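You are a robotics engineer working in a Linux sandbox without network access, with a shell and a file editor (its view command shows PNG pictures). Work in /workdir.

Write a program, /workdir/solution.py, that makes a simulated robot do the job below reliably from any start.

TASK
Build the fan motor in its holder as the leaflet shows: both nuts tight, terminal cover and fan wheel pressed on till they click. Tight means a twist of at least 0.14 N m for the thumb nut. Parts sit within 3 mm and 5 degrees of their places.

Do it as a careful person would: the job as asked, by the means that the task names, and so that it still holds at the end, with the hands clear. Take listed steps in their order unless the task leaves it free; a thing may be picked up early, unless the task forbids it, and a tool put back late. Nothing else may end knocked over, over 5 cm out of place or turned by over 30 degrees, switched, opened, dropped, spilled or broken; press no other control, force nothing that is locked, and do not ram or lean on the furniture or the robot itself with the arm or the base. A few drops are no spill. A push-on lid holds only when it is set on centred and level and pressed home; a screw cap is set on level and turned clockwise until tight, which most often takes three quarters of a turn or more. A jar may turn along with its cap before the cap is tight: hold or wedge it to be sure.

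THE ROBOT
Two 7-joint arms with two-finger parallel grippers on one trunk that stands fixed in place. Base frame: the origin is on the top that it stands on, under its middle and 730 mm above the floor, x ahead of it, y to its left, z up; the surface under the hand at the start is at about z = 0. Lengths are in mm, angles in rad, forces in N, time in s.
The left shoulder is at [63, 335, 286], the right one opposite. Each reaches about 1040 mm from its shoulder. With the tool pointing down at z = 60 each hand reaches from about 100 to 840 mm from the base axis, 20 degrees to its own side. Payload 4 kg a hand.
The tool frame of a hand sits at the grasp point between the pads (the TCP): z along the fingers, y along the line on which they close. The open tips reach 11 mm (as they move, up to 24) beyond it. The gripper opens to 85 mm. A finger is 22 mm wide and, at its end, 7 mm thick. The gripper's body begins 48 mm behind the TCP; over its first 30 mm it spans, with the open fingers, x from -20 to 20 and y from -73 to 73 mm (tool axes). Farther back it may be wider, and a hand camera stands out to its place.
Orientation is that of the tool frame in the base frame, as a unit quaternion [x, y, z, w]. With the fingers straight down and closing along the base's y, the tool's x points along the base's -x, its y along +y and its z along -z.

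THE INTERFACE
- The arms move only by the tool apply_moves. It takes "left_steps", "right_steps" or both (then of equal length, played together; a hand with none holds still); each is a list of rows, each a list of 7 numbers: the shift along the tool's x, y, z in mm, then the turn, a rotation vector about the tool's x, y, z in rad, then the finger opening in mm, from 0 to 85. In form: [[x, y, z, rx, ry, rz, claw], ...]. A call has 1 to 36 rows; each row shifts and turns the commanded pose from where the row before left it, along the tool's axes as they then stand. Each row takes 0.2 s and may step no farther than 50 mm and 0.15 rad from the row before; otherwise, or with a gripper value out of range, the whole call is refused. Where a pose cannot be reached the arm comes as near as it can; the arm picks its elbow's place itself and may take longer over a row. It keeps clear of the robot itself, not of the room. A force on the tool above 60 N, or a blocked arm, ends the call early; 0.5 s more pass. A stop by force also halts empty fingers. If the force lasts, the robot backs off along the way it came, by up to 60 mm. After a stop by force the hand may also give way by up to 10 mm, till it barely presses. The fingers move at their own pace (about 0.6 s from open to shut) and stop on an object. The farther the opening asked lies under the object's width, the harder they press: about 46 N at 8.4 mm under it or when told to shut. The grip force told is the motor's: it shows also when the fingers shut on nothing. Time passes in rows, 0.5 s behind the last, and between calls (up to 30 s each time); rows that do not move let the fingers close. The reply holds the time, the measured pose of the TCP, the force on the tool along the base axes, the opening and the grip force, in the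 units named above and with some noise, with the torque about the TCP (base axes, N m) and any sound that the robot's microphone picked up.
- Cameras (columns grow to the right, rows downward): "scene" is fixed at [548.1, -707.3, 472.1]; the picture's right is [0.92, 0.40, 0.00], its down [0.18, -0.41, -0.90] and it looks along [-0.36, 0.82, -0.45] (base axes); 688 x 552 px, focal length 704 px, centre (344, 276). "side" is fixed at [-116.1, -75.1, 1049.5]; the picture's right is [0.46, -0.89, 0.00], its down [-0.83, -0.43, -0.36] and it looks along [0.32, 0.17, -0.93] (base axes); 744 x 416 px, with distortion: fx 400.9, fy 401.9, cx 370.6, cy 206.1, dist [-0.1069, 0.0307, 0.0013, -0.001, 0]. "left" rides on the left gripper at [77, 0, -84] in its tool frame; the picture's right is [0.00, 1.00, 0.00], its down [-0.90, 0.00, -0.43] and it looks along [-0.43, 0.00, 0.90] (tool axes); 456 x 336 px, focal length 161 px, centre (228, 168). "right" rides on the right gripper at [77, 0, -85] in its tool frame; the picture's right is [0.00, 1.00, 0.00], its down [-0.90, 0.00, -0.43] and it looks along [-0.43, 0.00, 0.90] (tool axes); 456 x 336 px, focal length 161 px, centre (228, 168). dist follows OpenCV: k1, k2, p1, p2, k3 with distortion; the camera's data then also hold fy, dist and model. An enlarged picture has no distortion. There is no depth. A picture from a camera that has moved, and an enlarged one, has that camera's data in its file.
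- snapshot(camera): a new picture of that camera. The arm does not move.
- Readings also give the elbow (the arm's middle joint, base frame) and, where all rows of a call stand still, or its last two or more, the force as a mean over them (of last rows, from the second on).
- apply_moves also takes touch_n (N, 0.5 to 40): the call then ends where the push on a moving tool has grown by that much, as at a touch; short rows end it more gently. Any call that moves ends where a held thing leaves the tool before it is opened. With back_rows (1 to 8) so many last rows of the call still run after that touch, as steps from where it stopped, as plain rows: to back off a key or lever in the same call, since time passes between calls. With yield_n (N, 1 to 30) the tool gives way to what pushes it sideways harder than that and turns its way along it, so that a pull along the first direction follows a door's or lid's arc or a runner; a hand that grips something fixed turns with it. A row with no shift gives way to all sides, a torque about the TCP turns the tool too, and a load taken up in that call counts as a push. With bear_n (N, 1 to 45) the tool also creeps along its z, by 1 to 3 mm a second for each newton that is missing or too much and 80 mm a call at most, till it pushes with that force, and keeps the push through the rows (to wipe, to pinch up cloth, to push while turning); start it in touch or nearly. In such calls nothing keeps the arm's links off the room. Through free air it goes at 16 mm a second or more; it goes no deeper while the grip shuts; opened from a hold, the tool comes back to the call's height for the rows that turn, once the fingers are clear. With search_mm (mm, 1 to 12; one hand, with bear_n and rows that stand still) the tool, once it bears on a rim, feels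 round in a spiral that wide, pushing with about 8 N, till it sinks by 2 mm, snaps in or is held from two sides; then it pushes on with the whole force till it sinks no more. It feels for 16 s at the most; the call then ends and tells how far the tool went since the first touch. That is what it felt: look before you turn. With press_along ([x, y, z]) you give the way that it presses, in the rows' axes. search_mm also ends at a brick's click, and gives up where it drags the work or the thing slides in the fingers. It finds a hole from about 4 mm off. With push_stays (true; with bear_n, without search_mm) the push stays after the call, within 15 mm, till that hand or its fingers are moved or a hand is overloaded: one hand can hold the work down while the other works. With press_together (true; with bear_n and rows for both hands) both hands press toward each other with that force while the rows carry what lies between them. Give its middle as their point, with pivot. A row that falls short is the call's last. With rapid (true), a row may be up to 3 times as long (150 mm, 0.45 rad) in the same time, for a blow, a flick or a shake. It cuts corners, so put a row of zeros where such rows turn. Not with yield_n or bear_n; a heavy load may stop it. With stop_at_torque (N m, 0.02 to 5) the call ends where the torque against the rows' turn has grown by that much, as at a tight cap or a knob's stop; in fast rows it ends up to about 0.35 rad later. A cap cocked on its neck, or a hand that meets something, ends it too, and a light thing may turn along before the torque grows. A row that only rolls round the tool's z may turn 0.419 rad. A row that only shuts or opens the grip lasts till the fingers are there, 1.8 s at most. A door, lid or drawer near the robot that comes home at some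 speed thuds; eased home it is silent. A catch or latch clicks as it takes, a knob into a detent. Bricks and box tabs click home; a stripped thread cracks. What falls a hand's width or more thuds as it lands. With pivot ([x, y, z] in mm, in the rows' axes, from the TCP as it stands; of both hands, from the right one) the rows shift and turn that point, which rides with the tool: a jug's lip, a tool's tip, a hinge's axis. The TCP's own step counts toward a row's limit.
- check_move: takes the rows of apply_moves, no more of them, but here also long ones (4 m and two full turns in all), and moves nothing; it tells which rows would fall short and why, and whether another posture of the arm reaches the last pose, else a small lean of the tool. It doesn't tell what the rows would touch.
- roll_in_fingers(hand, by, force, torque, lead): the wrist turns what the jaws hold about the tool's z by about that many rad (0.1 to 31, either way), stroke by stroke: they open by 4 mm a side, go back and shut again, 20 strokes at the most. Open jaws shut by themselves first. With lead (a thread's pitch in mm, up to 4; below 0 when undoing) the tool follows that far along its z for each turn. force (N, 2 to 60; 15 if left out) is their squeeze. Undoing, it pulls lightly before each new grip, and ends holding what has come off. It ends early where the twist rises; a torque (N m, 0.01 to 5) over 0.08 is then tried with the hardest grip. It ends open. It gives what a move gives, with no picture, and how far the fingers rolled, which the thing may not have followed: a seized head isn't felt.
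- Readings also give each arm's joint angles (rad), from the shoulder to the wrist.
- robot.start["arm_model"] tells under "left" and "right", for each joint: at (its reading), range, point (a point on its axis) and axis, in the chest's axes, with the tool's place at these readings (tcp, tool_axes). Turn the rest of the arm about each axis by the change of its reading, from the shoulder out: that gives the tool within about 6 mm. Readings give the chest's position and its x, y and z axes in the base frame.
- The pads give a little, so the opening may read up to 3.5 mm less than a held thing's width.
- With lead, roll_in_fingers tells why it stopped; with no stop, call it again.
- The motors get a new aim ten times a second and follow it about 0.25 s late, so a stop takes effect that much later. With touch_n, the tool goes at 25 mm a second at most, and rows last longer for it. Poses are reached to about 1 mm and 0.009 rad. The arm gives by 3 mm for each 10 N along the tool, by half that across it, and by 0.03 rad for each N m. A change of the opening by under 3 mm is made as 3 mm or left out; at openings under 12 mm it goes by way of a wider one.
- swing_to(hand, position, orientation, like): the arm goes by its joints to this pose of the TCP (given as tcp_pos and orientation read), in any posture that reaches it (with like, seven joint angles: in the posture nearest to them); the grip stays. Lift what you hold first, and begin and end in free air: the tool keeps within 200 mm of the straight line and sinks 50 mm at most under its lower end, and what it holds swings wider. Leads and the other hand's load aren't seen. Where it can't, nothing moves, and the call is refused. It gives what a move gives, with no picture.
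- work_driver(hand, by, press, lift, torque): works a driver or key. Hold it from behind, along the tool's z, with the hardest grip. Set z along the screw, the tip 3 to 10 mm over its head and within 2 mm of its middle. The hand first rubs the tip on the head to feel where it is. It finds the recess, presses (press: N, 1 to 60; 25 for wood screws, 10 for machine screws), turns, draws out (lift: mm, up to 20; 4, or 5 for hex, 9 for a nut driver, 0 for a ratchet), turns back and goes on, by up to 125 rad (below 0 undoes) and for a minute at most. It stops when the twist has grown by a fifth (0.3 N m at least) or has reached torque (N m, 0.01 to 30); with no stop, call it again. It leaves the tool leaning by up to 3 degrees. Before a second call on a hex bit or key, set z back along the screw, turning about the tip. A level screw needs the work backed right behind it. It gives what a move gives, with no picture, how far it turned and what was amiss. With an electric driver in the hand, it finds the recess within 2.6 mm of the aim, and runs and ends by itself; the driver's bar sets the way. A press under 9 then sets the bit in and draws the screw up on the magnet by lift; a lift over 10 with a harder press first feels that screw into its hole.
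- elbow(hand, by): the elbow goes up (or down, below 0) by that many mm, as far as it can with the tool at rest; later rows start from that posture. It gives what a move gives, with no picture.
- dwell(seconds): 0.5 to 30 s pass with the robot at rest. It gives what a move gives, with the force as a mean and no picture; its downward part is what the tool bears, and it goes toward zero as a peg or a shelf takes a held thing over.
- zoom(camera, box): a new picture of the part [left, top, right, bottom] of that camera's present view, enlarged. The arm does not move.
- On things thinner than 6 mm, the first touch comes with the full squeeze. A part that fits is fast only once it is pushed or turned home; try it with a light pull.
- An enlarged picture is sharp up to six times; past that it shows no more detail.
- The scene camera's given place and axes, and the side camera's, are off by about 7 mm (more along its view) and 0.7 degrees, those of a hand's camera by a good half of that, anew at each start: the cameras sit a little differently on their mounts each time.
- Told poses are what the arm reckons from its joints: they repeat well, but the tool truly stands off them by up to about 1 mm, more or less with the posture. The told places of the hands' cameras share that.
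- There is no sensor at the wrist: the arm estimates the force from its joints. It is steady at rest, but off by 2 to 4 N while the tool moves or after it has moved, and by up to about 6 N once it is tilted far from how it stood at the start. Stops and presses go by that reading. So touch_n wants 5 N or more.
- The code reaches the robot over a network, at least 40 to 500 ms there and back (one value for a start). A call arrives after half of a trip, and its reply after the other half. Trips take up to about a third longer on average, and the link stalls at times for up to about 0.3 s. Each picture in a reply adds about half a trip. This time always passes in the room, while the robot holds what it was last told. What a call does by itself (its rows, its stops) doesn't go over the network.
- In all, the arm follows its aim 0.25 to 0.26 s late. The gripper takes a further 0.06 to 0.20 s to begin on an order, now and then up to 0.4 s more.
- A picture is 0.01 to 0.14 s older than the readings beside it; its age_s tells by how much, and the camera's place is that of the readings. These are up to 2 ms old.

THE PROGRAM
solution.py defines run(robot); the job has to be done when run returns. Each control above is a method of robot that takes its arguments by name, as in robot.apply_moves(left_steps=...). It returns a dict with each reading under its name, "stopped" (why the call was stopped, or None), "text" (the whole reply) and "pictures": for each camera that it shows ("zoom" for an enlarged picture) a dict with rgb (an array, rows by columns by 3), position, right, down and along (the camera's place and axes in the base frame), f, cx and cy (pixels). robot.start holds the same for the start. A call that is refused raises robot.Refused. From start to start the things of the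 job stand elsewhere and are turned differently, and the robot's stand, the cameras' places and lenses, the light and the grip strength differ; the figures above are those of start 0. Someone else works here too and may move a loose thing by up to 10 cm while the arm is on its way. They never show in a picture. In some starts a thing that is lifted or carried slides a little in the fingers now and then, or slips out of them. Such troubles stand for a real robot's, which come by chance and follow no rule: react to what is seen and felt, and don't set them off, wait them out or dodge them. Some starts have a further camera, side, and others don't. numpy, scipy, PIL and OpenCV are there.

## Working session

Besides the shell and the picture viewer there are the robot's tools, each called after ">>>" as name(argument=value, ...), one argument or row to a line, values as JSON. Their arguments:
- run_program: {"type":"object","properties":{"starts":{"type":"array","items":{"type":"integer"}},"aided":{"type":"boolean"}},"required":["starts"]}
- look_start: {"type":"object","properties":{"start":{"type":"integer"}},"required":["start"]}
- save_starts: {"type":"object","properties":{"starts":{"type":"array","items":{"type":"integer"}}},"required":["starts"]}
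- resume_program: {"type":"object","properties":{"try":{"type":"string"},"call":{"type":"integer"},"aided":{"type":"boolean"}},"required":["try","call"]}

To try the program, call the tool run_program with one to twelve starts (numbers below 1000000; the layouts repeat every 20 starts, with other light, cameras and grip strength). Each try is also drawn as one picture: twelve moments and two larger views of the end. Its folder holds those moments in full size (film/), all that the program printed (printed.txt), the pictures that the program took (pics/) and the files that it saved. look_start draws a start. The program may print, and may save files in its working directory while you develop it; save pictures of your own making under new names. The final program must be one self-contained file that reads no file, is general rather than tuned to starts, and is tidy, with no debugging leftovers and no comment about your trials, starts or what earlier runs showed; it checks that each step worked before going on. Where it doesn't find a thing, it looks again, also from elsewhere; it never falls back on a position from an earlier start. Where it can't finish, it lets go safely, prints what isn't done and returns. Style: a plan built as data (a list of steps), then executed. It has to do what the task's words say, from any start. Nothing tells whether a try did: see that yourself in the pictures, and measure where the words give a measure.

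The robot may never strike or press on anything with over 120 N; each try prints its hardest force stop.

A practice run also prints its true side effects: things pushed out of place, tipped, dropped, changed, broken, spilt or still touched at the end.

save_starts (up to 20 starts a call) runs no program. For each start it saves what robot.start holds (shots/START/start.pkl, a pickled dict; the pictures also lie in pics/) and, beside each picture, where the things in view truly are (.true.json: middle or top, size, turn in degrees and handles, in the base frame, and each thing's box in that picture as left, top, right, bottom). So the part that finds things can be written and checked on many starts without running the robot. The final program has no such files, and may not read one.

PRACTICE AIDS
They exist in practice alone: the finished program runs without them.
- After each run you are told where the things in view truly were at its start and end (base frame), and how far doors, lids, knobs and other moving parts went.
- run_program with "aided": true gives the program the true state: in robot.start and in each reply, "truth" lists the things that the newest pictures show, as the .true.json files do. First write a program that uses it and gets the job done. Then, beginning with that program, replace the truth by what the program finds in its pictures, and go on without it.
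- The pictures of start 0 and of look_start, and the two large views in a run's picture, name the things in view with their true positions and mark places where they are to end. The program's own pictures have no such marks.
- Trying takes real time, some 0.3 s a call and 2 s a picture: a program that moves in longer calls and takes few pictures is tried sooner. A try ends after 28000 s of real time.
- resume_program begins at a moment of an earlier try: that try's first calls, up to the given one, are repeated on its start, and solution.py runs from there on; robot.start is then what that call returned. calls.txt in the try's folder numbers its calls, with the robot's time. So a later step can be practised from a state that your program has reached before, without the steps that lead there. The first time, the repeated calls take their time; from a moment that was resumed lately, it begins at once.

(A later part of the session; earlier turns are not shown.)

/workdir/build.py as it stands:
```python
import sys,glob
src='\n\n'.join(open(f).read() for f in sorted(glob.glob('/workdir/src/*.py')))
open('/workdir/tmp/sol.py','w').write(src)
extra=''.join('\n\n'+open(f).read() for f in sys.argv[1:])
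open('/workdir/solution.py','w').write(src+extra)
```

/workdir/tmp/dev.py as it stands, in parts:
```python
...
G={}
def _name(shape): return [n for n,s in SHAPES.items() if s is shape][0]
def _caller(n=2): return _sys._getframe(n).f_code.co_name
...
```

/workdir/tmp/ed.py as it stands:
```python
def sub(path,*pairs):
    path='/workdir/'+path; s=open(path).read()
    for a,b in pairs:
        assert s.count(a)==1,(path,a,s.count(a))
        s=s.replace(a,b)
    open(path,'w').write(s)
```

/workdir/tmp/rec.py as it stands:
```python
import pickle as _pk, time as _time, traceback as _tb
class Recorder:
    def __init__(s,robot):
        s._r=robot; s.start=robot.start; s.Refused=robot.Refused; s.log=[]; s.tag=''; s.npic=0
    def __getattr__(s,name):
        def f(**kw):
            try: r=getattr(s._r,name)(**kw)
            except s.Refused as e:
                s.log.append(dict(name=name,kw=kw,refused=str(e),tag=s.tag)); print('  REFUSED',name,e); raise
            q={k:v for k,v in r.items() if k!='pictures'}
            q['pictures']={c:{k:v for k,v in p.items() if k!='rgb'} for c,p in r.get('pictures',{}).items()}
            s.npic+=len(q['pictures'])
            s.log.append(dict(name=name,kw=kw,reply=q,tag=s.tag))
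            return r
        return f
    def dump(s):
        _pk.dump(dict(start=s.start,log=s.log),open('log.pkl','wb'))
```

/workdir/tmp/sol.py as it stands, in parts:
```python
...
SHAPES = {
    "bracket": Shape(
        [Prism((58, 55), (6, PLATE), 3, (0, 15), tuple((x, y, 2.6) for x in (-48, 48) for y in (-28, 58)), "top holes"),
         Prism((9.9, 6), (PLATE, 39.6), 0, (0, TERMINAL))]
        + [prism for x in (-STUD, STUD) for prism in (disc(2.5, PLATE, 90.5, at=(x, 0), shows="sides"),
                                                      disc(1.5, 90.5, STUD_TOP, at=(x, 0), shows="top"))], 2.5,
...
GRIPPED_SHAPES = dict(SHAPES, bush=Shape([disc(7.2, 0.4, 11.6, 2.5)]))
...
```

>>> run_program(
  starts=[22,24,25,26,27,28,29,30,31,32,33,34],
  aided=true,
)

```text
start 22: the program ran to its end; ended at 176 s after 74 calls; force stops 0; side effects: fan bush0 is still touched; picture: runs/019_start22/film.png
truly, at the start (base frame, mm): rubber bush middle [191.0, 164.0, 6.0], turned 39.0 degrees; blue spacer middle [277.0, -99.0, 10.0], turned -140.0 degrees; rubber bush middle [298.0, 255.0, 6.0], turned 124.0 degrees; blue spacer middle [318.0, -57.0, 10.0], turned 156.0 degrees; grey bearing bridge middle [311.0, 374.0, 7.0], turned 146.0 degrees; stator middle [434.0, 245.0, 15.0], turned -127.0 degrees; rotor middle [297.0, 211.0, 38.0], turned -168.0 degrees; orange thrust collar middle [208.0, -166.0, 4.0], turned 25.0 degrees; gold bearing strap middle [188.0, -285.0, 6.0], turned -34.0 degrees; thumb nut middle [259.0, 105.0, 10.0], turned -149.0 degrees; thumb nut middle [187.0, -33.0, 10.0], turned 25.0 degrees; terminal cover middle [504.0, -51.0, 7.0], turned -146.0 degrees; fan wheel middle [449.0, -232.0, 24.0], turned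 57.0 degrees; fan bracket middle [354.0, 60.0, 49.0], turned -90.0 degrees; leaflet middle [654.0, 131.0, 133.0], turned -87.0 degrees; fuse carton middle [639.0, -260.0, 18.0], turned -84.0 degrees
truly, at the end (base frame, mm): rubber bush middle [191.0, 164.0, 6.0], turned 38.0 degrees; blue spacer middle [277.0, -99.0, 10.0], turned -140.0 degrees; rubber bush middle [298.0, 255.0, 6.0], turned 124.0 degrees; blue spacer middle [318.0, -57.0, 10.0], turned 156.0 degrees; grey bearing bridge middle [311.0, 374.0, 7.0], turned 146.0 degrees; stator middle [434.0, 245.0, 15.0], turned -127.0 degrees; rotor middle [297.0, 211.0, 38.0], turned -168.0 degrees; orange thrust collar middle [208.0, -166.0, 4.0], turned 25.0 degrees; gold bearing strap middle [188.0, -285.0, 6.0], turned -34.0 degrees; thumb nut middle [259.0, 105.0, 10.0], turned -149.0 degrees; thumb nut middle [187.0, -33.0, 10.0], turned 25.0 degrees; terminal cover middle [504.0, -51.0, 7.0], turned -146.0 degrees; fan wheel middle [449.0, -232.0, 24.0], turned 57.0 degrees; fan bracket middle [354.0, 60.0, 49.0], turned -90.0 degrees
[74] CRASH count)
                                                  ~~~~~^^^^^^^
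  File "solution.py", line 1740, in _name
    def _name(shape): return [n for n,s in SHAPE

start 24: the program ran to its end; ended at 183 s after 73 calls; force stops 0; side effects: fan bush0 is still touched; picture: runs/019_start24/film.png
truly, at the start (base frame, mm): rubber bush middle [320.0, -17.0, 6.0], turned -149.0 degrees; blue spacer middle [249.0, 325.0, 10.0], turned -165.0 degrees; rubber bush middle [285.0, 303.0, 6.0], turned -173.0 degrees; blue spacer middle [179.0, -182.0, 10.0], turned -147.0 degrees; grey bearing bridge middle [172.0, 302.0, 7.0], turned -81.0 degrees; stator middle [445.0, 264.0, 15.0], turned -158.0 degrees; rotor middle [402.0, 446.0, 38.0], turned -132.0 degrees; orange thrust collar middle [269.0, -22.0, 4.0], turned 48.0 degrees; gold bearing strap middle [203.0, 121.0, 6.0], turned -20.0 degrees; thumb nut middle [234.0, 176.0, 10.0], turned 8.0 degrees; thumb nut middle [147.0, -67.0, 10.0], turned -154.0 degrees; terminal cover middle [206.0, -84.0, 7.0], turned -98.0 degrees; fan wheel middle [396.0, -197.0, 24.0], turned -76.0 degrees; fan bracket middle [354.0, 110.0, 49.0], turned -90.0 degrees; leaflet middle [640.0, 63.0, 133.0], turned -90.0 degrees; blue microswitch middle [418.0, -325.0, 6.0], turned -82.0 degrees
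truly, at the end (base frame, mm): rubber bush middle [320.0, -17.0, 6.0], turned -149.0 degrees; blue spacer middle [249.0, 325.0, 10.0], turned -165.0 degrees; rubber bush middle [285.0, 303.0, 6.0], turned -173.0 degrees; blue spacer middle [179.0, -182.0, 10.0], turned -147.0 degrees; grey bearing bridge middle [172.0, 302.0, 7.0], turned -81.0 degrees; stator middle [445.0, 264.0, 15.0], turned -158.0 degrees; rotor middle [402.0, 446.0, 38.0], turned -132.0 degrees; orange thrust collar middle [269.0, -22.0, 4.0], turned 48.0 degrees; gold bearing strap middle [203.0, 121.0, 6.0], turned -20.0 degrees; thumb nut middle [234.0, 176.0, 10.0], turned 8.0 degrees; thumb nut middle [147.0, -67.0, 10.0], turned -154.0 degrees; terminal cover middle [206.0, -84.0, 7.0], turned -98.0 degrees; fan wheel middle [396.0, -197.0, 24.0], turned -76.0 degrees; fan bracket middle [354.0, 110.0, 49.0], turned -90.0 degrees; grey microswitch middle [278.0, -325.0, 6.0], turned -82.0 degrees; yellow latch lever middle [354.0, -328.0, 7.0], turned -96.0 degrees
[73] CRASH count)
                                                  ~~~~~^^^^^^^
  File "solution.py", line 1740, in _name
    def _name(shape): return [n for n,s in SHAPE

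start 25: the program ran to its end; ended at 152 s after 73 calls; force stops 0; side effects: fan bush0 is still touched; picture: runs/019_start25/film.png
truly, at the start (base frame, mm): rubber bush middle [157.0, -47.0, 6.0], turned -90.0 degrees; blue spacer middle [147.0, 66.0, 10.0], turned -58.0 degrees; rubber bush middle [154.0, -94.0, 6.0], turned -4.0 degrees; blue spacer middle [80.0, -204.0, 10.0], turned 124.0 degrees; grey bearing bridge middle [151.0, 267.0, 7.0], turned -138.0 degrees; stator middle [348.0, 232.0, 15.0], turned 113.0 degrees; rotor middle [82.0, 66.0, 38.0], turned -161.0 degrees; orange thrust collar middle [87.0, -68.0, 4.0], turned -146.0 degrees; gold bearing strap middle [71.0, -148.0, 6.0], turned -25.0 degrees; thumb nut middle [470.0, -187.0, 10.0], turned -39.0 degrees; thumb nut middle [14.0, -212.0, 10.0], turned -84.0 degrees; terminal cover middle [218.0, -72.0, 7.0], turned -30.0 degrees; fan wheel middle [295.0, -167.0, 24.0], turned -84.0 degrees; leaflet middle [561.0, 105.0, 133.0], turned -84.0 degrees; fan bracket middle [254.0, 60.0, 49.0], turned -90.0 degrees; leaflet middle [528.0, -580.0, 133.0], turned -90.0 degrees
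truly, at the end (base frame, mm): rubber bush middle [156.0, -47.0, 6.0], turned -91.0 degrees; blue spacer middle [147.0, 66.0, 10.0], turned -58.0 degrees; rubber bush middle [154.0, -94.0, 6.0], turned -4.0 degrees; blue spacer middle [80.0, -204.0, 10.0], turned 124.0 degrees; grey bearing bridge middle [151.0, 267.0, 7.0], turned -138.0 degrees; stator middle [348.0, 232.0, 15.0], turned 113.0 degrees; rotor middle [82.0, 66.0, 38.0], turned -161.0 degrees; orange thrust collar middle [87.0, -68.0, 4.0], turned -146.0 degrees; gold bearing strap middle [71.0, -148.0, 6.0], turned -25.0 degrees; thumb nut middle [470.0, -187.0, 10.0], turned -39.0 degrees; thumb nut middle [14.0, -212.0, 10.0], turned -84.0 degrees; terminal cover middle [218.0, -72.0, 7.0], turned -30.0 degrees; fan wheel middle [295.0, -167.0, 24.0], turned -84.0 degrees; fan bracket middle [254.0, 60.0, 49.0], turned -90.0 degrees; grey microswitch middle [178.0, -375.0, 6.0], turned -82.0 degrees; yellow latch lever middle [255.0, -378.0, 7.0], turned -96.0 degrees
[73] CRASH count)
                                                  ~~~~~^^^^^^^
  File "solution.py", line 1740, in _name
    def _name(shape): return [n for n,s in SHAPE

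start 26: the program ran to its end; ended at 174 s after 73 calls; force stops 0; side effects: fan bush1 is still touched; picture: runs/019_start26/film.png
truly, at the start (base frame, mm): rubber bush middle [263.0, -193.0, 6.0], turned 14.0 degrees; blue spacer middle [141.0, -223.0, 10.0], turned -28.0 degrees; rubber bush middle [201.0, -136.0, 6.0], turned -7.0 degrees; blue spacer middle [394.0, 119.0, 10.0], turned -179.0 degrees; grey bearing bridge middle [480.0, 266.0, 7.0], turned -19.0 degrees; stator middle [281.0, 339.0, 15.0], turned 63.0 degrees; rotor middle [115.0, 261.0, 38.0], turned 17.0 degrees; orange thrust collar middle [274.0, -94.0, 4.0], turned 155.0 degrees; gold bearing strap middle [160.0, 182.0, 6.0], turned -109.0 degrees; thumb nut middle [190.0, 28.0, 10.0], turned -176.0 degrees; thumb nut middle [197.0, -242.0, 10.0], turned -83.0 degrees; terminal cover middle [180.0, -61.0, 7.0], turned -97.0 degrees; fan wheel middle [441.0, -289.0, 24.0], turned -70.0 degrees; fuse carton middle [639.0, -310.0, 18.0], turned -84.0 degrees; leaflet middle [674.0, -22.0, 133.0], turned -93.0 degrees; fan bracket middle [354.0, 10.0, 49.0], turned -90.0 degrees
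truly, at the end (base frame, mm): rubber bush middle [263.0, -193.0, 6.0], turned 14.0 degrees; blue spacer middle [141.0, -223.0, 10.0], turned -28.0 degrees; rubber bush middle [201.0, -136.0, 6.0], turned -7.0 degrees; blue spacer middle [394.0, 119.0, 10.0], turned -179.0 degrees; grey bearing bridge middle [480.0, 266.0, 7.0], turned -19.0 degrees; stator middle [281.0, 339.0, 15.0], turned 63.0 degrees; rotor middle [115.0, 261.0, 38.0], turned 17.0 degrees; orange thrust collar middle [274.0, -94.0, 4.0], turned 155.0 degrees; gold bearing strap middle [160.0, 182.0, 6.0], turned -109.0 degrees; thumb nut middle [190.0, 28.0, 10.0], turned -176.0 degrees; thumb nut middle [197.0, -242.0, 10.0], turned -83.0 degrees; terminal cover middle [180.0, -61.0, 7.0], turned -97.0 degrees; fan wheel middle [441.0, -289.0, 24.0], turned -70.0 degrees; fan bracket middle [354.0, 10.0, 49.0], turned -90.0 degrees; grey microswitch middle [278.0, -425.0, 6.0], turned -82.0 degrees; yellow latch lever middle [355.0, -428.0, 7.0], turned -96.0 degrees
[73] CRASH count)
                                                  ~~~~~^^^^^^^
  File "solution.py", line 1740, in _name
    def _name(shape): return [n for n,s in SHAPE

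start 27: the program ran to its end; ended at 192 s after 74 calls; force stops 0; side effects: fan bush0 is still touched; picture: runs/019_start27/film.png
truly, at the start (base frame, mm): rubber bush middle [449.0, -132.0, 6.0], turned -141.0 degrees; blue spacer middle [371.0, 113.0, 10.0], turned 87.0 degrees; rubber bush middle [293.0, 224.0, 6.0], turned -135.0 degrees; blue spacer middle [251.0, 21.0, 10.0], turned 69.0 degrees; grey bearing bridge middle [467.0, 88.0, 7.0], turned 106.0 degrees; stator middle [55.0, 219.0, 15.0], turned -5.0 degrees; rotor middle [367.0, 168.0, 38.0], turned 165.0 degrees; orange thrust collar middle [214.0, 9.0, 4.0], turned 174.0 degrees; gold bearing strap middle [390.0, -141.0, 6.0], turned 53.0 degrees; thumb nut middle [485.0, -28.0, 10.0], turned 28.0 degrees; thumb nut middle [497.0, -132.0, 10.0], turned -90.0 degrees; terminal cover middle [218.0, 58.0, 7.0], turned -50.0 degrees; fan wheel middle [84.0, -185.0, 24.0], turned 166.0 degrees; fan bracket middle [354.0, 10.0, 49.0], turned -90.0 degrees; leaflet middle [641.0, 9.0, 133.0], turned -89.0 degrees; fuse carton middle [639.0, -310.0, 18.0], turned -84.0 degrees
truly, at the end (base frame, mm): rubber bush middle [449.0, -132.0, 6.0], turned -142.0 degrees; blue spacer middle [371.0, 113.0, 10.0], turned 87.0 degrees; rubber bush middle [293.0, 224.0, 6.0], turned -135.0 degrees; blue spacer middle [251.0, 21.0, 10.0], turned 69.0 degrees; grey bearing bridge middle [467.0, 88.0, 7.0], turned 106.0 degrees; stator middle [55.0, 219.0, 15.0], turned -5.0 degrees; rotor middle [367.0, 168.0, 38.0], turned 165.0 degrees; orange thrust collar middle [214.0, 9.0, 4.0], turned 174.0 degrees; gold bearing strap middle [390.0, -141.0, 6.0], turned 53.0 degrees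; thumb nut middle [485.0, -28.0, 10.0], turned 28.0 degrees; thumb nut middle [497.0, -132.0, 10.0], turned -90.0 degrees; terminal cover middle [218.0, 58.0, 7.0], turned -50.0 degrees; fan wheel middle [84.0, -185.0, 24.0], turned 166.0 degrees; fan bracket middle [354.0, 10.0, 49.0], turned -90.0 degrees; leaflet middle [641.0, 9.0, 133.0], turned -89.0 degrees; fuse carton middle [639.0, -310.0, 18.0], turned -84.0 degrees
[74] CRASH count)
                                                  ~~~~~^^^^^^^
  File "solution.py", line 1740, in _name
    def _name(shape): return [n for n,s in SHAPE

start 28: the program ran to its end; ended at 202 s after 73 calls; force stops 0; side effects: fan bush0 is still touched; picture: runs/019_start28/film.png
truly, at the start (base frame, mm): rubber bush middle [358.0, 266.0, 6.0], turned 140.0 degrees; blue spacer middle [281.0, -128.0, 10.0], turned 159.0 degrees; rubber bush middle [290.0, 285.0, 6.0], turned -38.0 degrees; blue spacer middle [311.0, -1.0, 10.0], turned 125.0 degrees; grey bearing bridge middle [161.0, 365.0, 7.0], turned 40.0 degrees; stator middle [453.0, -13.0, 15.0], turned 75.0 degrees; rotor middle [459.0, 278.0, 38.0], turned 32.0 degrees; orange thrust collar middle [479.0, 193.0, 4.0], turned -103.0 degrees; gold bearing strap middle [159.0, 80.0, 6.0], turned -38.0 degrees; thumb nut middle [203.0, 234.0, 10.0], turned -119.0 degrees; thumb nut middle [113.0, -72.0, 10.0], turned -102.0 degrees; terminal cover middle [258.0, -12.0, 7.0], turned 162.0 degrees; fan wheel middle [458.0, -189.0, 24.0], turned 76.0 degrees; fan bracket middle [354.0, 110.0, 49.0], turned -90.0 degrees; roller carton middle [639.0, 460.0, 28.0], turned -97.0 degrees; leaflet middle [626.0, 144.0, 133.0], turned -92.0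 degrees
truly, at the end (base frame, mm): rubber bush middle [358.0, 265.0, 6.0], turned 140.0 degrees; blue spacer middle [281.0, -128.0, 10.0], turned 159.0 degrees; rubber bush middle [290.0, 285.0, 6.0], turned -38.0 degrees; blue spacer middle [311.0, -1.0, 10.0], turned 125.0 degrees; grey bearing bridge middle [161.0, 365.0, 7.0], turned 40.0 degrees; stator middle [453.0, -13.0, 15.0], turned 75.0 degrees; rotor middle [459.0, 278.0, 38.0], turned 32.0 degrees; orange thrust collar middle [479.0, 193.0, 4.0], turned -103.0 degrees; gold bearing strap middle [159.0, 80.0, 6.0], turned -38.0 degrees; thumb nut middle [203.0, 234.0, 10.0], turned -119.0 degrees; thumb nut middle [113.0, -72.0, 10.0], turned -102.0 degrees; terminal cover middle [258.0, -12.0, 7.0], turned 162.0 degrees; fan wheel middle [458.0, -189.0, 24.0], turned 76.0 degrees; fan bracket middle [354.0, 110.0, 49.0], turned -90.0 degrees; leaflet middle [626.0, 144.0, 133.0], turned -92.0 degrees; roller carton middle [639.0, 460.0, 28.0], turned -97.0 degrees
[73] CRASH count)
                                                  ~~~~~^^^^^^^
  File "solution.py", line 1740, in _name
    def _name(shape): return [n for n,s in SHAPE

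start 29: the program ran to its end; ended at 173 s after 73 calls; force stops 0; side effects: fan bush1 is still touched; picture: runs/019_start29/film.png
truly, at the start (base frame, mm): rubber bush middle [180.0, 133.0, 6.0], turned -149.0 degrees; blue spacer middle [435.0, 137.0, 10.0], turned -168.0 degrees; rubber bush middle [365.0, 309.0, 6.0], turned -11.0 degrees; blue spacer middle [428.0, 92.0, 10.0], turned 36.0 degrees; grey bearing bridge middle [170.0, 0.0, 7.0], turned 32.0 degrees; stator middle [385.0, 216.0, 15.0], turned 169.0 degrees; rotor middle [225.0, 311.0, 38.0], turned -50.0 degrees; orange thrust collar middle [257.0, 176.0, 4.0], turned -179.0 degrees; gold bearing strap middle [46.0, -241.0, 6.0], turned -162.0 degrees; thumb nut middle [301.0, 195.0, 10.0], turned -100.0 degrees; thumb nut middle [324.0, -64.0, 10.0], turned 162.0 degrees; terminal cover middle [382.0, -117.0, 7.0], turned 103.0 degrees; fan wheel middle [325.0, -230.0, 24.0], turned 41.0 degrees; leaflet middle [582.0, 37.0, 133.0], turned -85.0 degrees; fan bracket middle [304.0, 60.0, 49.0], turned -90.0 degrees; roller carton middle [589.0, 410.0, 28.0], turned -97.0 degrees
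truly, at the end (base frame, mm): rubber bush middle [180.0, 133.0, 6.0], turned -149.0 degrees; blue spacer middle [435.0, 137.0, 10.0], turned -168.0 degrees; rubber bush middle [365.0, 309.0, 6.0], turned -11.0 degrees; blue spacer middle [428.0, 92.0, 10.0], turned 36.0 degrees; grey bearing bridge middle [170.0, 0.0, 7.0], turned 32.0 degrees; stator middle [385.0, 216.0, 15.0], turned 169.0 degrees; rotor middle [225.0, 311.0, 38.0], turned -50.0 degrees; orange thrust collar middle [257.0, 176.0, 4.0], turned -179.0 degrees; gold bearing strap middle [46.0, -241.0, 6.0], turned -162.0 degrees; thumb nut middle [301.0, 195.0, 10.0], turned -100.0 degrees; thumb nut middle [324.0, -64.0, 10.0], turned 162.0 degrees; terminal cover middle [382.0, -117.0, 7.0], turned 103.0 degrees; fan wheel middle [325.0, -230.0, 24.0], turned 41.0 degrees; roller carton middle [589.0, 410.0, 28.0], turned -97.0 degrees; fan bracket middle [304.0, 60.0, 49.0], turned -90.0 degrees; door hook carton middle [589.0, 560.0, 35.0], turned -78.0 degrees
[73] CRASH count)
                                                  ~~~~~^^^^^^^
  File "solution.py", line 1740, in _name
    def _name(shape): return [n for n,s in SHAPE

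start 30: the program ran to its end; ended at 190 s after 73 calls; force stops 0; side effects: fan bush1 is still touched; picture: runs/019_start30/film.png
truly, at the start (base frame, mm): rubber bush middle [327.0, 224.0, 6.0], turned -124.0 degrees; blue spacer middle [137.0, -177.0, 10.0], turned -90.0 degrees; rubber bush middle [355.0, 355.0, 6.0], turned -118.0 degrees; blue spacer middle [321.0, -100.0, 10.0], turned -117.0 degrees; grey bearing bridge middle [498.0, 95.0, 7.0], turned -89.0 degrees; stator middle [454.0, 228.0, 15.0], turned -80.0 degrees; rotor middle [218.0, 226.0, 38.0], turned 160.0 degrees; orange thrust collar middle [494.0, -142.0, 4.0], turned 16.0 degrees; gold bearing strap middle [218.0, -229.0, 6.0], turned 135.0 degrees; thumb nut middle [283.0, -171.0, 10.0], turned -88.0 degrees; thumb nut middle [213.0, -4.0, 10.0], turned 77.0 degrees; terminal cover middle [260.0, -122.0, 7.0], turned -95.0 degrees; fan wheel middle [420.0, -253.0, 24.0], turned 79.0 degrees; fuse carton middle [639.0, -310.0, 18.0], turned -84.0 degrees; blue microswitch middle [418.0, -425.0, 6.0], turned -82.0 degrees; fan bracket middle [354.0, 10.0, 49.0], turned -90.0 degrees
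truly, at the end (base frame, mm): rubber bush middle [327.0, 224.0, 6.0], turned -124.0 degrees; blue spacer middle [137.0, -177.0, 10.0], turned -90.0 degrees; rubber bush middle [355.0, 355.0, 6.0], turned -118.0 degrees; blue spacer middle [321.0, -100.0, 10.0], turned -117.0 degrees; grey bearing bridge middle [498.0, 95.0, 7.0], turned -89.0 degrees; stator middle [454.0, 228.0, 15.0], turned -80.0 degrees; rotor middle [218.0, 226.0, 38.0], turned 160.0 degrees; orange thrust collar middle [494.0, -142.0, 4.0], turned 16.0 degrees; gold bearing strap middle [218.0, -229.0, 6.0], turned 135.0 degrees; thumb nut middle [283.0, -171.0, 10.0], turned -88.0 degrees; thumb nut middle [213.0, -4.0, 10.0], turned 77.0 degrees; terminal cover middle [260.0, -122.0, 7.0], turned -95.0 degrees; fan wheel middle [420.0, -253.0, 24.0], turned 79.0 degrees; roller carton middle [639.0, 360.0, 28.0], turned -97.0 degrees; door hook carton middle [639.0, 510.0, 35.0], turned -78.0 degrees; fan bracket middle [354.0, 10.0, 49.0], turned -90.0 degrees
[73] CRASH count)
                                                  ~~~~~^^^^^^^
  File "solution.py", line 1740, in _name
    def _name(shape): return [n for n,s in SHAPE

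start 31: the program ran to its end; ended at 166 s after 73 calls; force stops 0; side effects: fan bush1 is still touched; picture: runs/019_start31/film.png
truly, at the start (base frame, mm): rubber bush middle [259.0, 112.0, 6.0], turned -71.0 degrees; blue spacer middle [37.0, -229.0, 10.0], turned 172.0 degrees; rubber bush middle [338.0, 88.0, 6.0], turned 61.0 degrees; blue spacer middle [355.0, -150.0, 10.0], turned 67.0 degrees; grey bearing bridge middle [104.0, 183.0, 7.0], turned -178.0 degrees; stator middle [458.0, 138.0, 15.0], turned 26.0 degrees; rotor middle [544.0, 217.0, 38.0], turned 10.0 degrees; orange thrust collar middle [421.0, -189.0, 4.0], turned 104.0 degrees; gold bearing strap middle [479.0, 4.0, 6.0], turned -132.0 degrees; thumb nut middle [185.0, -107.0, 10.0], turned -102.0 degrees; thumb nut middle [224.0, -56.0, 10.0], turned 70.0 degrees; terminal cover middle [442.0, -153.0, 7.0], turned 82.0 degrees; fan wheel middle [334.0, -327.0, 24.0], turned 155.0 degrees; blue microswitch middle [418.0, -475.0, 6.0], turned -82.0 degrees; fuse carton middle [639.0, -360.0, 18.0], turned -84.0 degrees; fan bracket middle [354.0, -40.0, 49.0], turned -90.0 degrees
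truly, at the end (base frame, mm): rubber bush middle [259.0, 112.0, 6.0], turned -71.0 degrees; blue spacer middle [37.0, -229.0, 10.0], turned 172.0 degrees; rubber bush middle [338.0, 88.0, 6.0], turned 61.0 degrees; blue spacer middle [355.0, -150.0, 10.0], turned 67.0 degrees; grey bearing bridge middle [104.0, 183.0, 7.0], turned -178.0 degrees; stator middle [458.0, 138.0, 15.0], turned 26.0 degrees; rotor middle [544.0, 217.0, 38.0], turned 10.0 degrees; orange thrust collar middle [421.0, -189.0, 4.0], turned 104.0 degrees; gold bearing strap middle [479.0, 4.0, 6.0], turned -132.0 degrees; thumb nut middle [185.0, -107.0, 10.0], turned -102.0 degrees; thumb nut middle [224.0, -56.0, 10.0], turned 70.0 degrees; terminal cover middle [442.0, -153.0, 7.0], turned 82.0 degrees; fan wheel middle [334.0, -327.0, 24.0], turned 155.0 degrees; fan bracket middle [354.0, -40.0, 49.0], turned -90.0 degrees; leaflet middle [639.0, -84.0, 133.0], turned -86.0 degrees; roller carton middle [639.0, 310.0, 28.0], turned -97.0 degrees
[73] CRASH count)
                                                  ~~~~~^^^^^^^
  File "solution.py", line 1740, in _name
    def _name(shape): return [n for n,s in SHAPE

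start 32: the program ran to its end; ended at 174 s after 74 calls; force stops 0; side effects: fan bush1 is still touched; picture: runs/019_start32/film.png
truly, at the start (base frame, mm): rubber bush middle [279.0, 203.0, 6.0], turned -176.0 degrees; blue spacer middle [403.0, -209.0, 10.0], turned 41.0 degrees; rubber bush middle [425.0, -106.0, 6.0], turned -142.0 degrees; blue spacer middle [198.0, -324.0, 10.0], turned 118.0 degrees; grey bearing bridge middle [197.0, 293.0, 7.0], turned -63.0 degrees; stator middle [128.0, -39.0, 15.0], turned -140.0 degrees; rotor middle [477.0, 201.0, 38.0], turned 3.0 degrees; orange thrust collar middle [277.0, 128.0, 4.0], turned 174.0 degrees; gold bearing strap middle [226.0, 49.0, 6.0], turned 102.0 degrees; thumb nut middle [368.0, 183.0, 10.0], turned 110.0 degrees; thumb nut middle [373.0, -160.0, 10.0], turned 7.0 degrees; terminal cover middle [226.0, -24.0, 7.0], turned 17.0 degrees; fan wheel middle [182.0, -192.0, 24.0], turned -120.0 degrees; roller carton middle [639.0, 360.0, 28.0], turned -97.0 degrees; leaflet middle [645.0, 19.0, 133.0], turned -81.0 degrees; fuse carton middle [639.0, -310.0, 18.0], turned -84.0 degrees
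truly, at the end (base frame, mm): rubber bush middle [279.0, 203.0, 6.0], turned -176.0 degrees; blue spacer middle [403.0, -209.0, 10.0], turned 41.0 degrees; rubber bush middle [425.0, -106.0, 6.0], turned -142.0 degrees; blue spacer middle [198.0, -324.0, 10.0], turned 118.0 degrees; grey bearing bridge middle [197.0, 293.0, 7.0], turned -63.0 degrees; stator middle [128.0, -39.0, 15.0], turned -140.0 degrees; rotor middle [477.0, 201.0, 38.0], turned 3.0 degrees; orange thrust collar middle [277.0, 128.0, 4.0], turned 174.0 degrees; gold bearing strap middle [226.0, 49.0, 6.0], turned 102.0 degrees; thumb nut middle [368.0, 183.0, 10.0], turned 110.0 degrees; thumb nut middle [373.0, -160.0, 10.0], turned 7.0 degrees; terminal cover middle [226.0, -24.0, 7.0], turned 17.0 degrees; fan wheel middle [182.0, -192.0, 24.0], turned -120.0 degrees; fan bracket middle [354.0, 10.0, 49.0], turned -90.0 degrees; leaflet middle [645.0, 19.0, 133.0], turned -81.0 degrees; fuse carton middle [639.0, -310.0, 18.0], turned -84.0 degrees
[74] CRASH count)
                                                  ~~~~~^^^^^^^
  File "solution.py", line 1740, in _name
    def _name(shape): return [n for n,s in SHAPE

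start 33: the program ran to its end; ended at 163 s after 73 calls; force stops 0; side effects: fan bush1 is still touched; picture: runs/019_start33/film.png
truly, at the start (base frame, mm): rubber bush middle [378.0, 241.0, 6.0], turned -155.0 degrees; blue spacer middle [171.0, 126.0, 10.0], turned -48.0 degrees; rubber bush middle [178.0, -2.0, 6.0], turned 149.0 degrees; blue spacer middle [266.0, 81.0, 10.0], turned 2.0 degrees; grey bearing bridge middle [449.0, 161.0, 7.0], turned -38.0 degrees; stator middle [154.0, 231.0, 15.0], turned -23.0 degrees; rotor middle [478.0, -52.0, 38.0], turned -139.0 degrees; orange thrust collar middle [348.0, -249.0, 4.0], turned -83.0 degrees; gold bearing strap middle [307.0, -209.0, 6.0], turned -84.0 degrees; thumb nut middle [197.0, -325.0, 10.0], turned -77.0 degrees; thumb nut middle [395.0, -232.0, 10.0], turned 104.0 degrees; terminal cover middle [215.0, -89.0, 7.0], turned -17.0 degrees; fan wheel middle [413.0, -377.0, 24.0], turned -164.0 degrees; leaflet middle [651.0, -94.0, 133.0], turned -83.0 degrees; fuse carton middle [639.0, -410.0, 18.0], turned -84.0 degrees; fan bracket middle [354.0, -90.0, 49.0], turned -90.0 degrees
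truly, at the end (base frame, mm): rubber bush middle [378.0, 241.0, 6.0], turned -155.0 degrees; blue spacer middle [171.0, 126.0, 10.0], turned -48.0 degrees; rubber bush middle [178.0, -3.0, 6.0], turned 149.0 degrees; blue spacer middle [266.0, 81.0, 10.0], turned 2.0 degrees; grey bearing bridge middle [449.0, 161.0, 7.0], turned -38.0 degrees; stator middle [154.0, 231.0, 15.0], turned -23.0 degrees; rotor middle [478.0, -52.0, 38.0], turned -139.0 degrees; orange thrust collar middle [348.0, -249.0, 4.0], turned -83.0 degrees; gold bearing strap middle [307.0, -209.0, 6.0], turned -84.0 degrees; thumb nut middle [197.0, -325.0, 10.0], turned -77.0 degrees; thumb nut middle [395.0, -232.0, 10.0], turned 104.0 degrees; terminal cover middle [215.0, -89.0, 7.0], turned -17.0 degrees; fan wheel middle [413.0, -377.0, 24.0], turned -164.0 degrees; fan bracket middle [354.0, -90.0, 49.0], turned -90.0 degrees
[73] CRASH count)
                                                  ~~~~~^^^^^^^
  File "solution.py", line 1740, in _name
    def _name(shape): return [n for n,s in SHAPE

start 34: the program ran to its end; ended at 169 s after 73 calls; force stops 0; side effects: fan bush1 is still touched; picture: runs/019_start34/film.png
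truly, at the start (base frame, mm): rubber bush middle [269.0, 116.0, 6.0], turned 50.0 degrees; blue spacer middle [351.0, 161.0, 10.0], turned -138.0 degrees; rubber bush middle [229.0, -20.0, 6.0], turned -35.0 degrees; blue spacer middle [152.0, -76.0, 10.0], turned -131.0 degrees; grey bearing bridge middle [121.0, 197.0, 7.0], turned 102.0 degrees; stator middle [454.0, 175.0, 15.0], turned 56.0 degrees; rotor middle [230.0, 177.0, 38.0], turned -163.0 degrees; orange thrust collar middle [101.0, -226.0, 4.0], turned -121.0 degrees; gold bearing strap middle [193.0, 55.0, 6.0], turned 53.0 degrees; thumb nut middle [318.0, -130.0, 10.0], turned -143.0 degrees; thumb nut middle [215.0, -210.0, 10.0], turned 136.0 degrees; terminal cover middle [127.0, 39.0, 7.0], turned -31.0 degrees; fan wheel middle [360.0, -262.0, 24.0], turned 72.0 degrees; fan bracket middle [354.0, 10.0, 49.0], turned -90.0 degrees; leaflet middle [651.0, -13.0, 133.0], turned -88.0 degrees; blue microswitch middle [418.0, -425.0, 6.0], turned -82.0 degrees
truly, at the end (base frame, mm): rubber bush middle [269.0, 116.0, 6.0], turned 50.0 degrees; blue spacer middle [351.0, 161.0, 10.0], turned -138.0 degrees; rubber bush middle [229.0, -20.0, 6.0], turned -35.0 degrees; blue spacer middle [152.0, -76.0, 10.0], turned -131.0 degrees; grey bearing bridge middle [121.0, 197.0, 7.0], turned 102.0 degrees; stator middle [454.0, 175.0, 15.0], turned 56.0 degrees; rotor middle [230.0, 177.0, 38.0], turned -163.0 degrees; orange thrust collar middle [101.0, -226.0, 4.0], turned -121.0 degrees; gold bearing strap middle [193.0, 55.0, 6.0], turned 53.0 degrees; thumb nut middle [318.0, -130.0, 10.0], turned -143.0 degrees; thumb nut middle [215.0, -210.0, 10.0], turned 136.0 degrees; terminal cover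 middle [127.0, 39.0, 7.0], turned -31.0 degrees; fan wheel middle [360.0, -262.0, 24.0], turned 72.0 degrees; fan bracket middle [354.0, 10.0, 49.0], turned -90.0 degrees; grey microswitch middle [278.0, -425.0, 6.0], turned -82.0 degrees; leaflet middle [651.0, -13.0, 133.0], turned -88.0 degrees
[73] CRASH count)
                                                  ~~~~~^^^^^^^
  File "solution.py", line 1740, in _name
    def _name(shape): return [n for n,s in SHAPE
```

```bash
cd /workdir && python - <<'E'
import sys; sys.path.insert(0,'tmp')
from ed import sub
sub('tmp/dev.py',("for n,s in SHAPES.items() if s is shape][0]","for n,s in [*SHAPES.items(),*GRIPPED_SHAPES.items()] if s is shape][0]"))
E
python build.py tmp/rec.py tmp/dev.py; for s in runs/019_*; do echo $s $(grep -h "stock" $s/trace.txt | grep -o "[a-z]*([-0-9,]*/[0-9]*)\|MISSING.*") $(grep "fit calibrate" $s/trace.txt | awk '{print $(NF-1)}') $(grep -h "^!!" $s/trace.txt | grep -v CRASH | cut -c1-80); done; tail -2 tmp/mem.log
```

```text
runs/019_start22 0.83 0.94
runs/019_start24 0.92 0.92
runs/019_start25 0.89 0.83
runs/019_start26 0.91 0.85
runs/019_start27 0.95 0.75
runs/019_start28 0.9 0.88
runs/019_start29 0.85 0.88
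runs/019_start30 0.92 0.92
runs/019_start31 0.85 0.94
runs/019_start32 0.93 0.82
runs/019_start33 0.93 0.93
runs/019_start34 0.78 0.93
00:37:56 Mem: 3984 1020 2676 13 514 2964 7.16 2.51 1.11 2/167 6941
00:38:56 Mem: 3984 364 3274 13 573 3619 2.63 2.05 1.04 2/130 7055
```

>>> run_program(
  starts=[22,24,25],
  aided=true,
)

```text
start 22: the program ran to its end; ended at 1413 s after 565 calls; force stops 0; side effects: none; picture: runs/020_start22/film.png
truly, at the start (base frame, mm): rubber bush middle [191.0, 164.0, 6.0], turned 39.0 degrees; blue spacer middle [277.0, -99.0, 10.0], turned -140.0 degrees; rubber bush middle [298.0, 255.0, 6.0], turned 124.0 degrees; blue spacer middle [318.0, -57.0, 10.0], turned 156.0 degrees; grey bearing bridge middle [311.0, 374.0, 7.0], turned 146.0 degrees; stator middle [434.0, 245.0, 15.0], turned -127.0 degrees; rotor middle [297.0, 211.0, 38.0], turned -168.0 degrees; orange thrust collar middle [208.0, -166.0, 4.0], turned 25.0 degrees; gold bearing strap middle [188.0, -285.0, 6.0], turned -34.0 degrees; thumb nut middle [259.0, 105.0, 10.0], turned -149.0 degrees; thumb nut middle [187.0, -33.0, 10.0], turned 25.0 degrees; terminal cover middle [504.0, -51.0, 7.0], turned -146.0 degrees; fan wheel middle [449.0, -232.0, 24.0], turned 57.0 degrees; fan bracket middle [354.0, 60.0, 49.0], turned -90.0 degrees; leaflet middle [654.0, 131.0, 133.0], turned -87.0 degrees; fuse carton middle [639.0, -260.0, 18.0], turned -84.0 degrees
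truly, at the end (base frame, mm): rubber bush middle [340.0, 87.0, 20.0], turned 156.0 degrees; blue spacer middle [277.0, -99.0, 10.0], turned -140.0 degrees; rubber bush middle [340.0, 31.0, 20.0], turned 111.0 degrees; blue spacer middle [318.0, -57.0, 10.0], turned 156.0 degrees; grey bearing bridge middle [311.0, 374.0, 7.0], turned 146.0 degrees; stator middle [434.0, 245.0, 15.0], turned -127.0 degrees; rotor middle [297.0, 211.0, 38.0], turned -168.0 degrees; orange thrust collar middle [208.0, -166.0, 4.0], turned 25.0 degrees; gold bearing strap middle [188.0, -285.0, 6.0], turned -34.0 degrees; thumb nut middle [259.0, 105.0, 10.0], turned -149.0 degrees; thumb nut middle [187.0, -33.0, 10.0], turned 25.0 degrees; terminal cover middle [504.0, -51.0, 7.0], turned -146.0 degrees; fan wheel middle [449.0, -232.0, 24.0], turned 57.0 degrees
[109] slide on bush: the bush has slipped out
[188] slide on bush: the bush is not where it was seen
[270] slide on bush: the bush is not where it was seen
[314] slide on bush: the bush is not where it was seen
[396] slide on bush: the bush is not where it was seen
[479] slide on bush: the fingers missed the bush
[563] slide on bush: the bush is not where it was seen
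[563] slide on bush failed 7 times. Not done: slide on bush, slide on bridge, slide on stator, slide on rotor, slide on spacer, slide on spacer, slide on collar, slide on strap, slide on nut, screw tight nu

start 24: the program ran to its end; ended at 1111 s after 469 calls; force stops 0; side effects: none; picture: runs/020_start24/film.png
truly, at the start (base frame, mm): rubber bush middle [320.0, -17.0, 6.0], turned -149.0 degrees; blue spacer middle [249.0, 325.0, 10.0], turned -165.0 degrees; rubber bush middle [285.0, 303.0, 6.0], turned -173.0 degrees; blue spacer middle [179.0, -182.0, 10.0], turned -147.0 degrees; grey bearing bridge middle [172.0, 302.0, 7.0], turned -81.0 degrees; stator middle [445.0, 264.0, 15.0], turned -158.0 degrees; rotor middle [402.0, 446.0, 38.0], turned -132.0 degrees; orange thrust collar middle [269.0, -22.0, 4.0], turned 48.0 degrees; gold bearing strap middle [203.0, 121.0, 6.0], turned -20.0 degrees; thumb nut middle [234.0, 176.0, 10.0], turned 8.0 degrees; thumb nut middle [147.0, -67.0, 10.0], turned -154.0 degrees; terminal cover middle [206.0, -84.0, 7.0], turned -98.0 degrees; fan wheel middle [396.0, -197.0, 24.0], turned -76.0 degrees; fan bracket middle [354.0, 110.0, 49.0], turned -90.0 degrees; leaflet middle [640.0, 63.0, 133.0], turned -90.0 degrees; blue microswitch middle [418.0, -325.0, 6.0], turned -82.0 degrees
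truly, at the end (base frame, mm): rubber bush middle [339.0, 138.0, 20.0], turned -62.0 degrees; blue spacer middle [339.0, 82.0, 63.0], turned -90.0 degrees; rubber bush middle [339.0, 82.0, 20.0], turned 112.0 degrees; blue spacer middle [339.0, 139.0, 63.0], turned -126.0 degrees; grey bearing bridge middle [339.0, 110.0, 33.0], turned -90.0 degrees; stator middle [358.0, 110.0, 55.0], turned -90.0 degrees; rotor middle [339.0, 110.0, 62.0], turned 166.0 degrees; orange thrust collar middle [338.0, 110.0, 68.0], turned 48.0 degrees; gold bearing strap middle [339.0, 110.0, 78.0], turned -90.0 degrees; thumb nut middle [339.0, 82.0, 91.0], turned -29.0 degrees; thumb nut middle [339.0, 138.0, 91.0], turned -151.0 degrees; terminal cover middle [385.0, 110.0, 70.0], turned -89.0 degrees; fan wheel middle [341.0, 113.0, 111.0], turned 51.0 degrees

start 25: the program ran to its end; ended at 1221 s after 556 calls; force stops 0; side effects: none; picture: runs/020_start25/film.png
truly, at the start (base frame, mm): rubber bush middle [157.0, -47.0, 6.0], turned -90.0 degrees; blue spacer middle [147.0, 66.0, 10.0], turned -58.0 degrees; rubber bush middle [154.0, -94.0, 6.0], turned -4.0 degrees; blue spacer middle [80.0, -204.0, 10.0], turned 124.0 degrees; grey bearing bridge middle [151.0, 267.0, 7.0], turned -138.0 degrees; stator middle [348.0, 232.0, 15.0], turned 113.0 degrees; rotor middle [82.0, 66.0, 38.0], turned -161.0 degrees; orange thrust collar middle [87.0, -68.0, 4.0], turned -146.0 degrees; gold bearing strap middle [71.0, -148.0, 6.0], turned -25.0 degrees; thumb nut middle [470.0, -187.0, 10.0], turned -39.0 degrees; thumb nut middle [14.0, -212.0, 10.0], turned -84.0 degrees; terminal cover middle [218.0, -72.0, 7.0], turned -30.0 degrees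; fan wheel middle [295.0, -167.0, 24.0], turned -84.0 degrees; leaflet middle [561.0, 105.0, 133.0], turned -84.0 degrees; fan bracket middle [254.0, 60.0, 49.0], turned -90.0 degrees; leaflet middle [528.0, -580.0, 133.0], turned -90.0 degrees
truly, at the end (base frame, mm): rubber bush middle [239.0, 88.0, 20.0], turned -90.0 degrees; blue spacer middle [240.0, 88.0, 63.0], turned -69.0 degrees; rubber bush middle [239.0, 32.0, 20.0], turned 14.0 degrees; blue spacer middle [239.0, 33.0, 63.0], turned 21.0 degrees; grey bearing bridge middle [239.0, 60.0, 33.0], turned -90.0 degrees; stator middle [258.0, 61.0, 55.0], turned -90.0 degrees; rotor middle [239.0, 60.0, 62.0], turned -128.0 degrees; orange thrust collar middle [239.0, 60.0, 68.0], turned 49.0 degrees; gold bearing strap middle [239.0, 61.0, 78.0], turned 90.0 degrees; thumb nut middle [239.0, 88.0, 91.0], turned -22.0 degrees; thumb nut middle [14.0, -212.0, 10.0], turned -84.0 degrees; terminal cover middle [218.0, -72.0, 7.0], turned -30.0 degrees; fan wheel middle [295.0, -167.0, 24.0], turned -84.0 degrees
[344] slide on nut: the left arm fell short
[381] slide on nut: there is no free way for the left hand
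[416] slide on nut: there is no free way for the left hand
[451] slide on nut: there is no free way for the left hand
[486] slide on nut: there is no free way for the left hand
[521] slide on nut: there is no free way for the left hand
[556] slide on nut: there is no free way for the left hand
[556] slide on nut failed 7 times. Not done: slide on nut, screw tight nut, slide on cover, press home cover, slide on fan, press home fan, check motor
```

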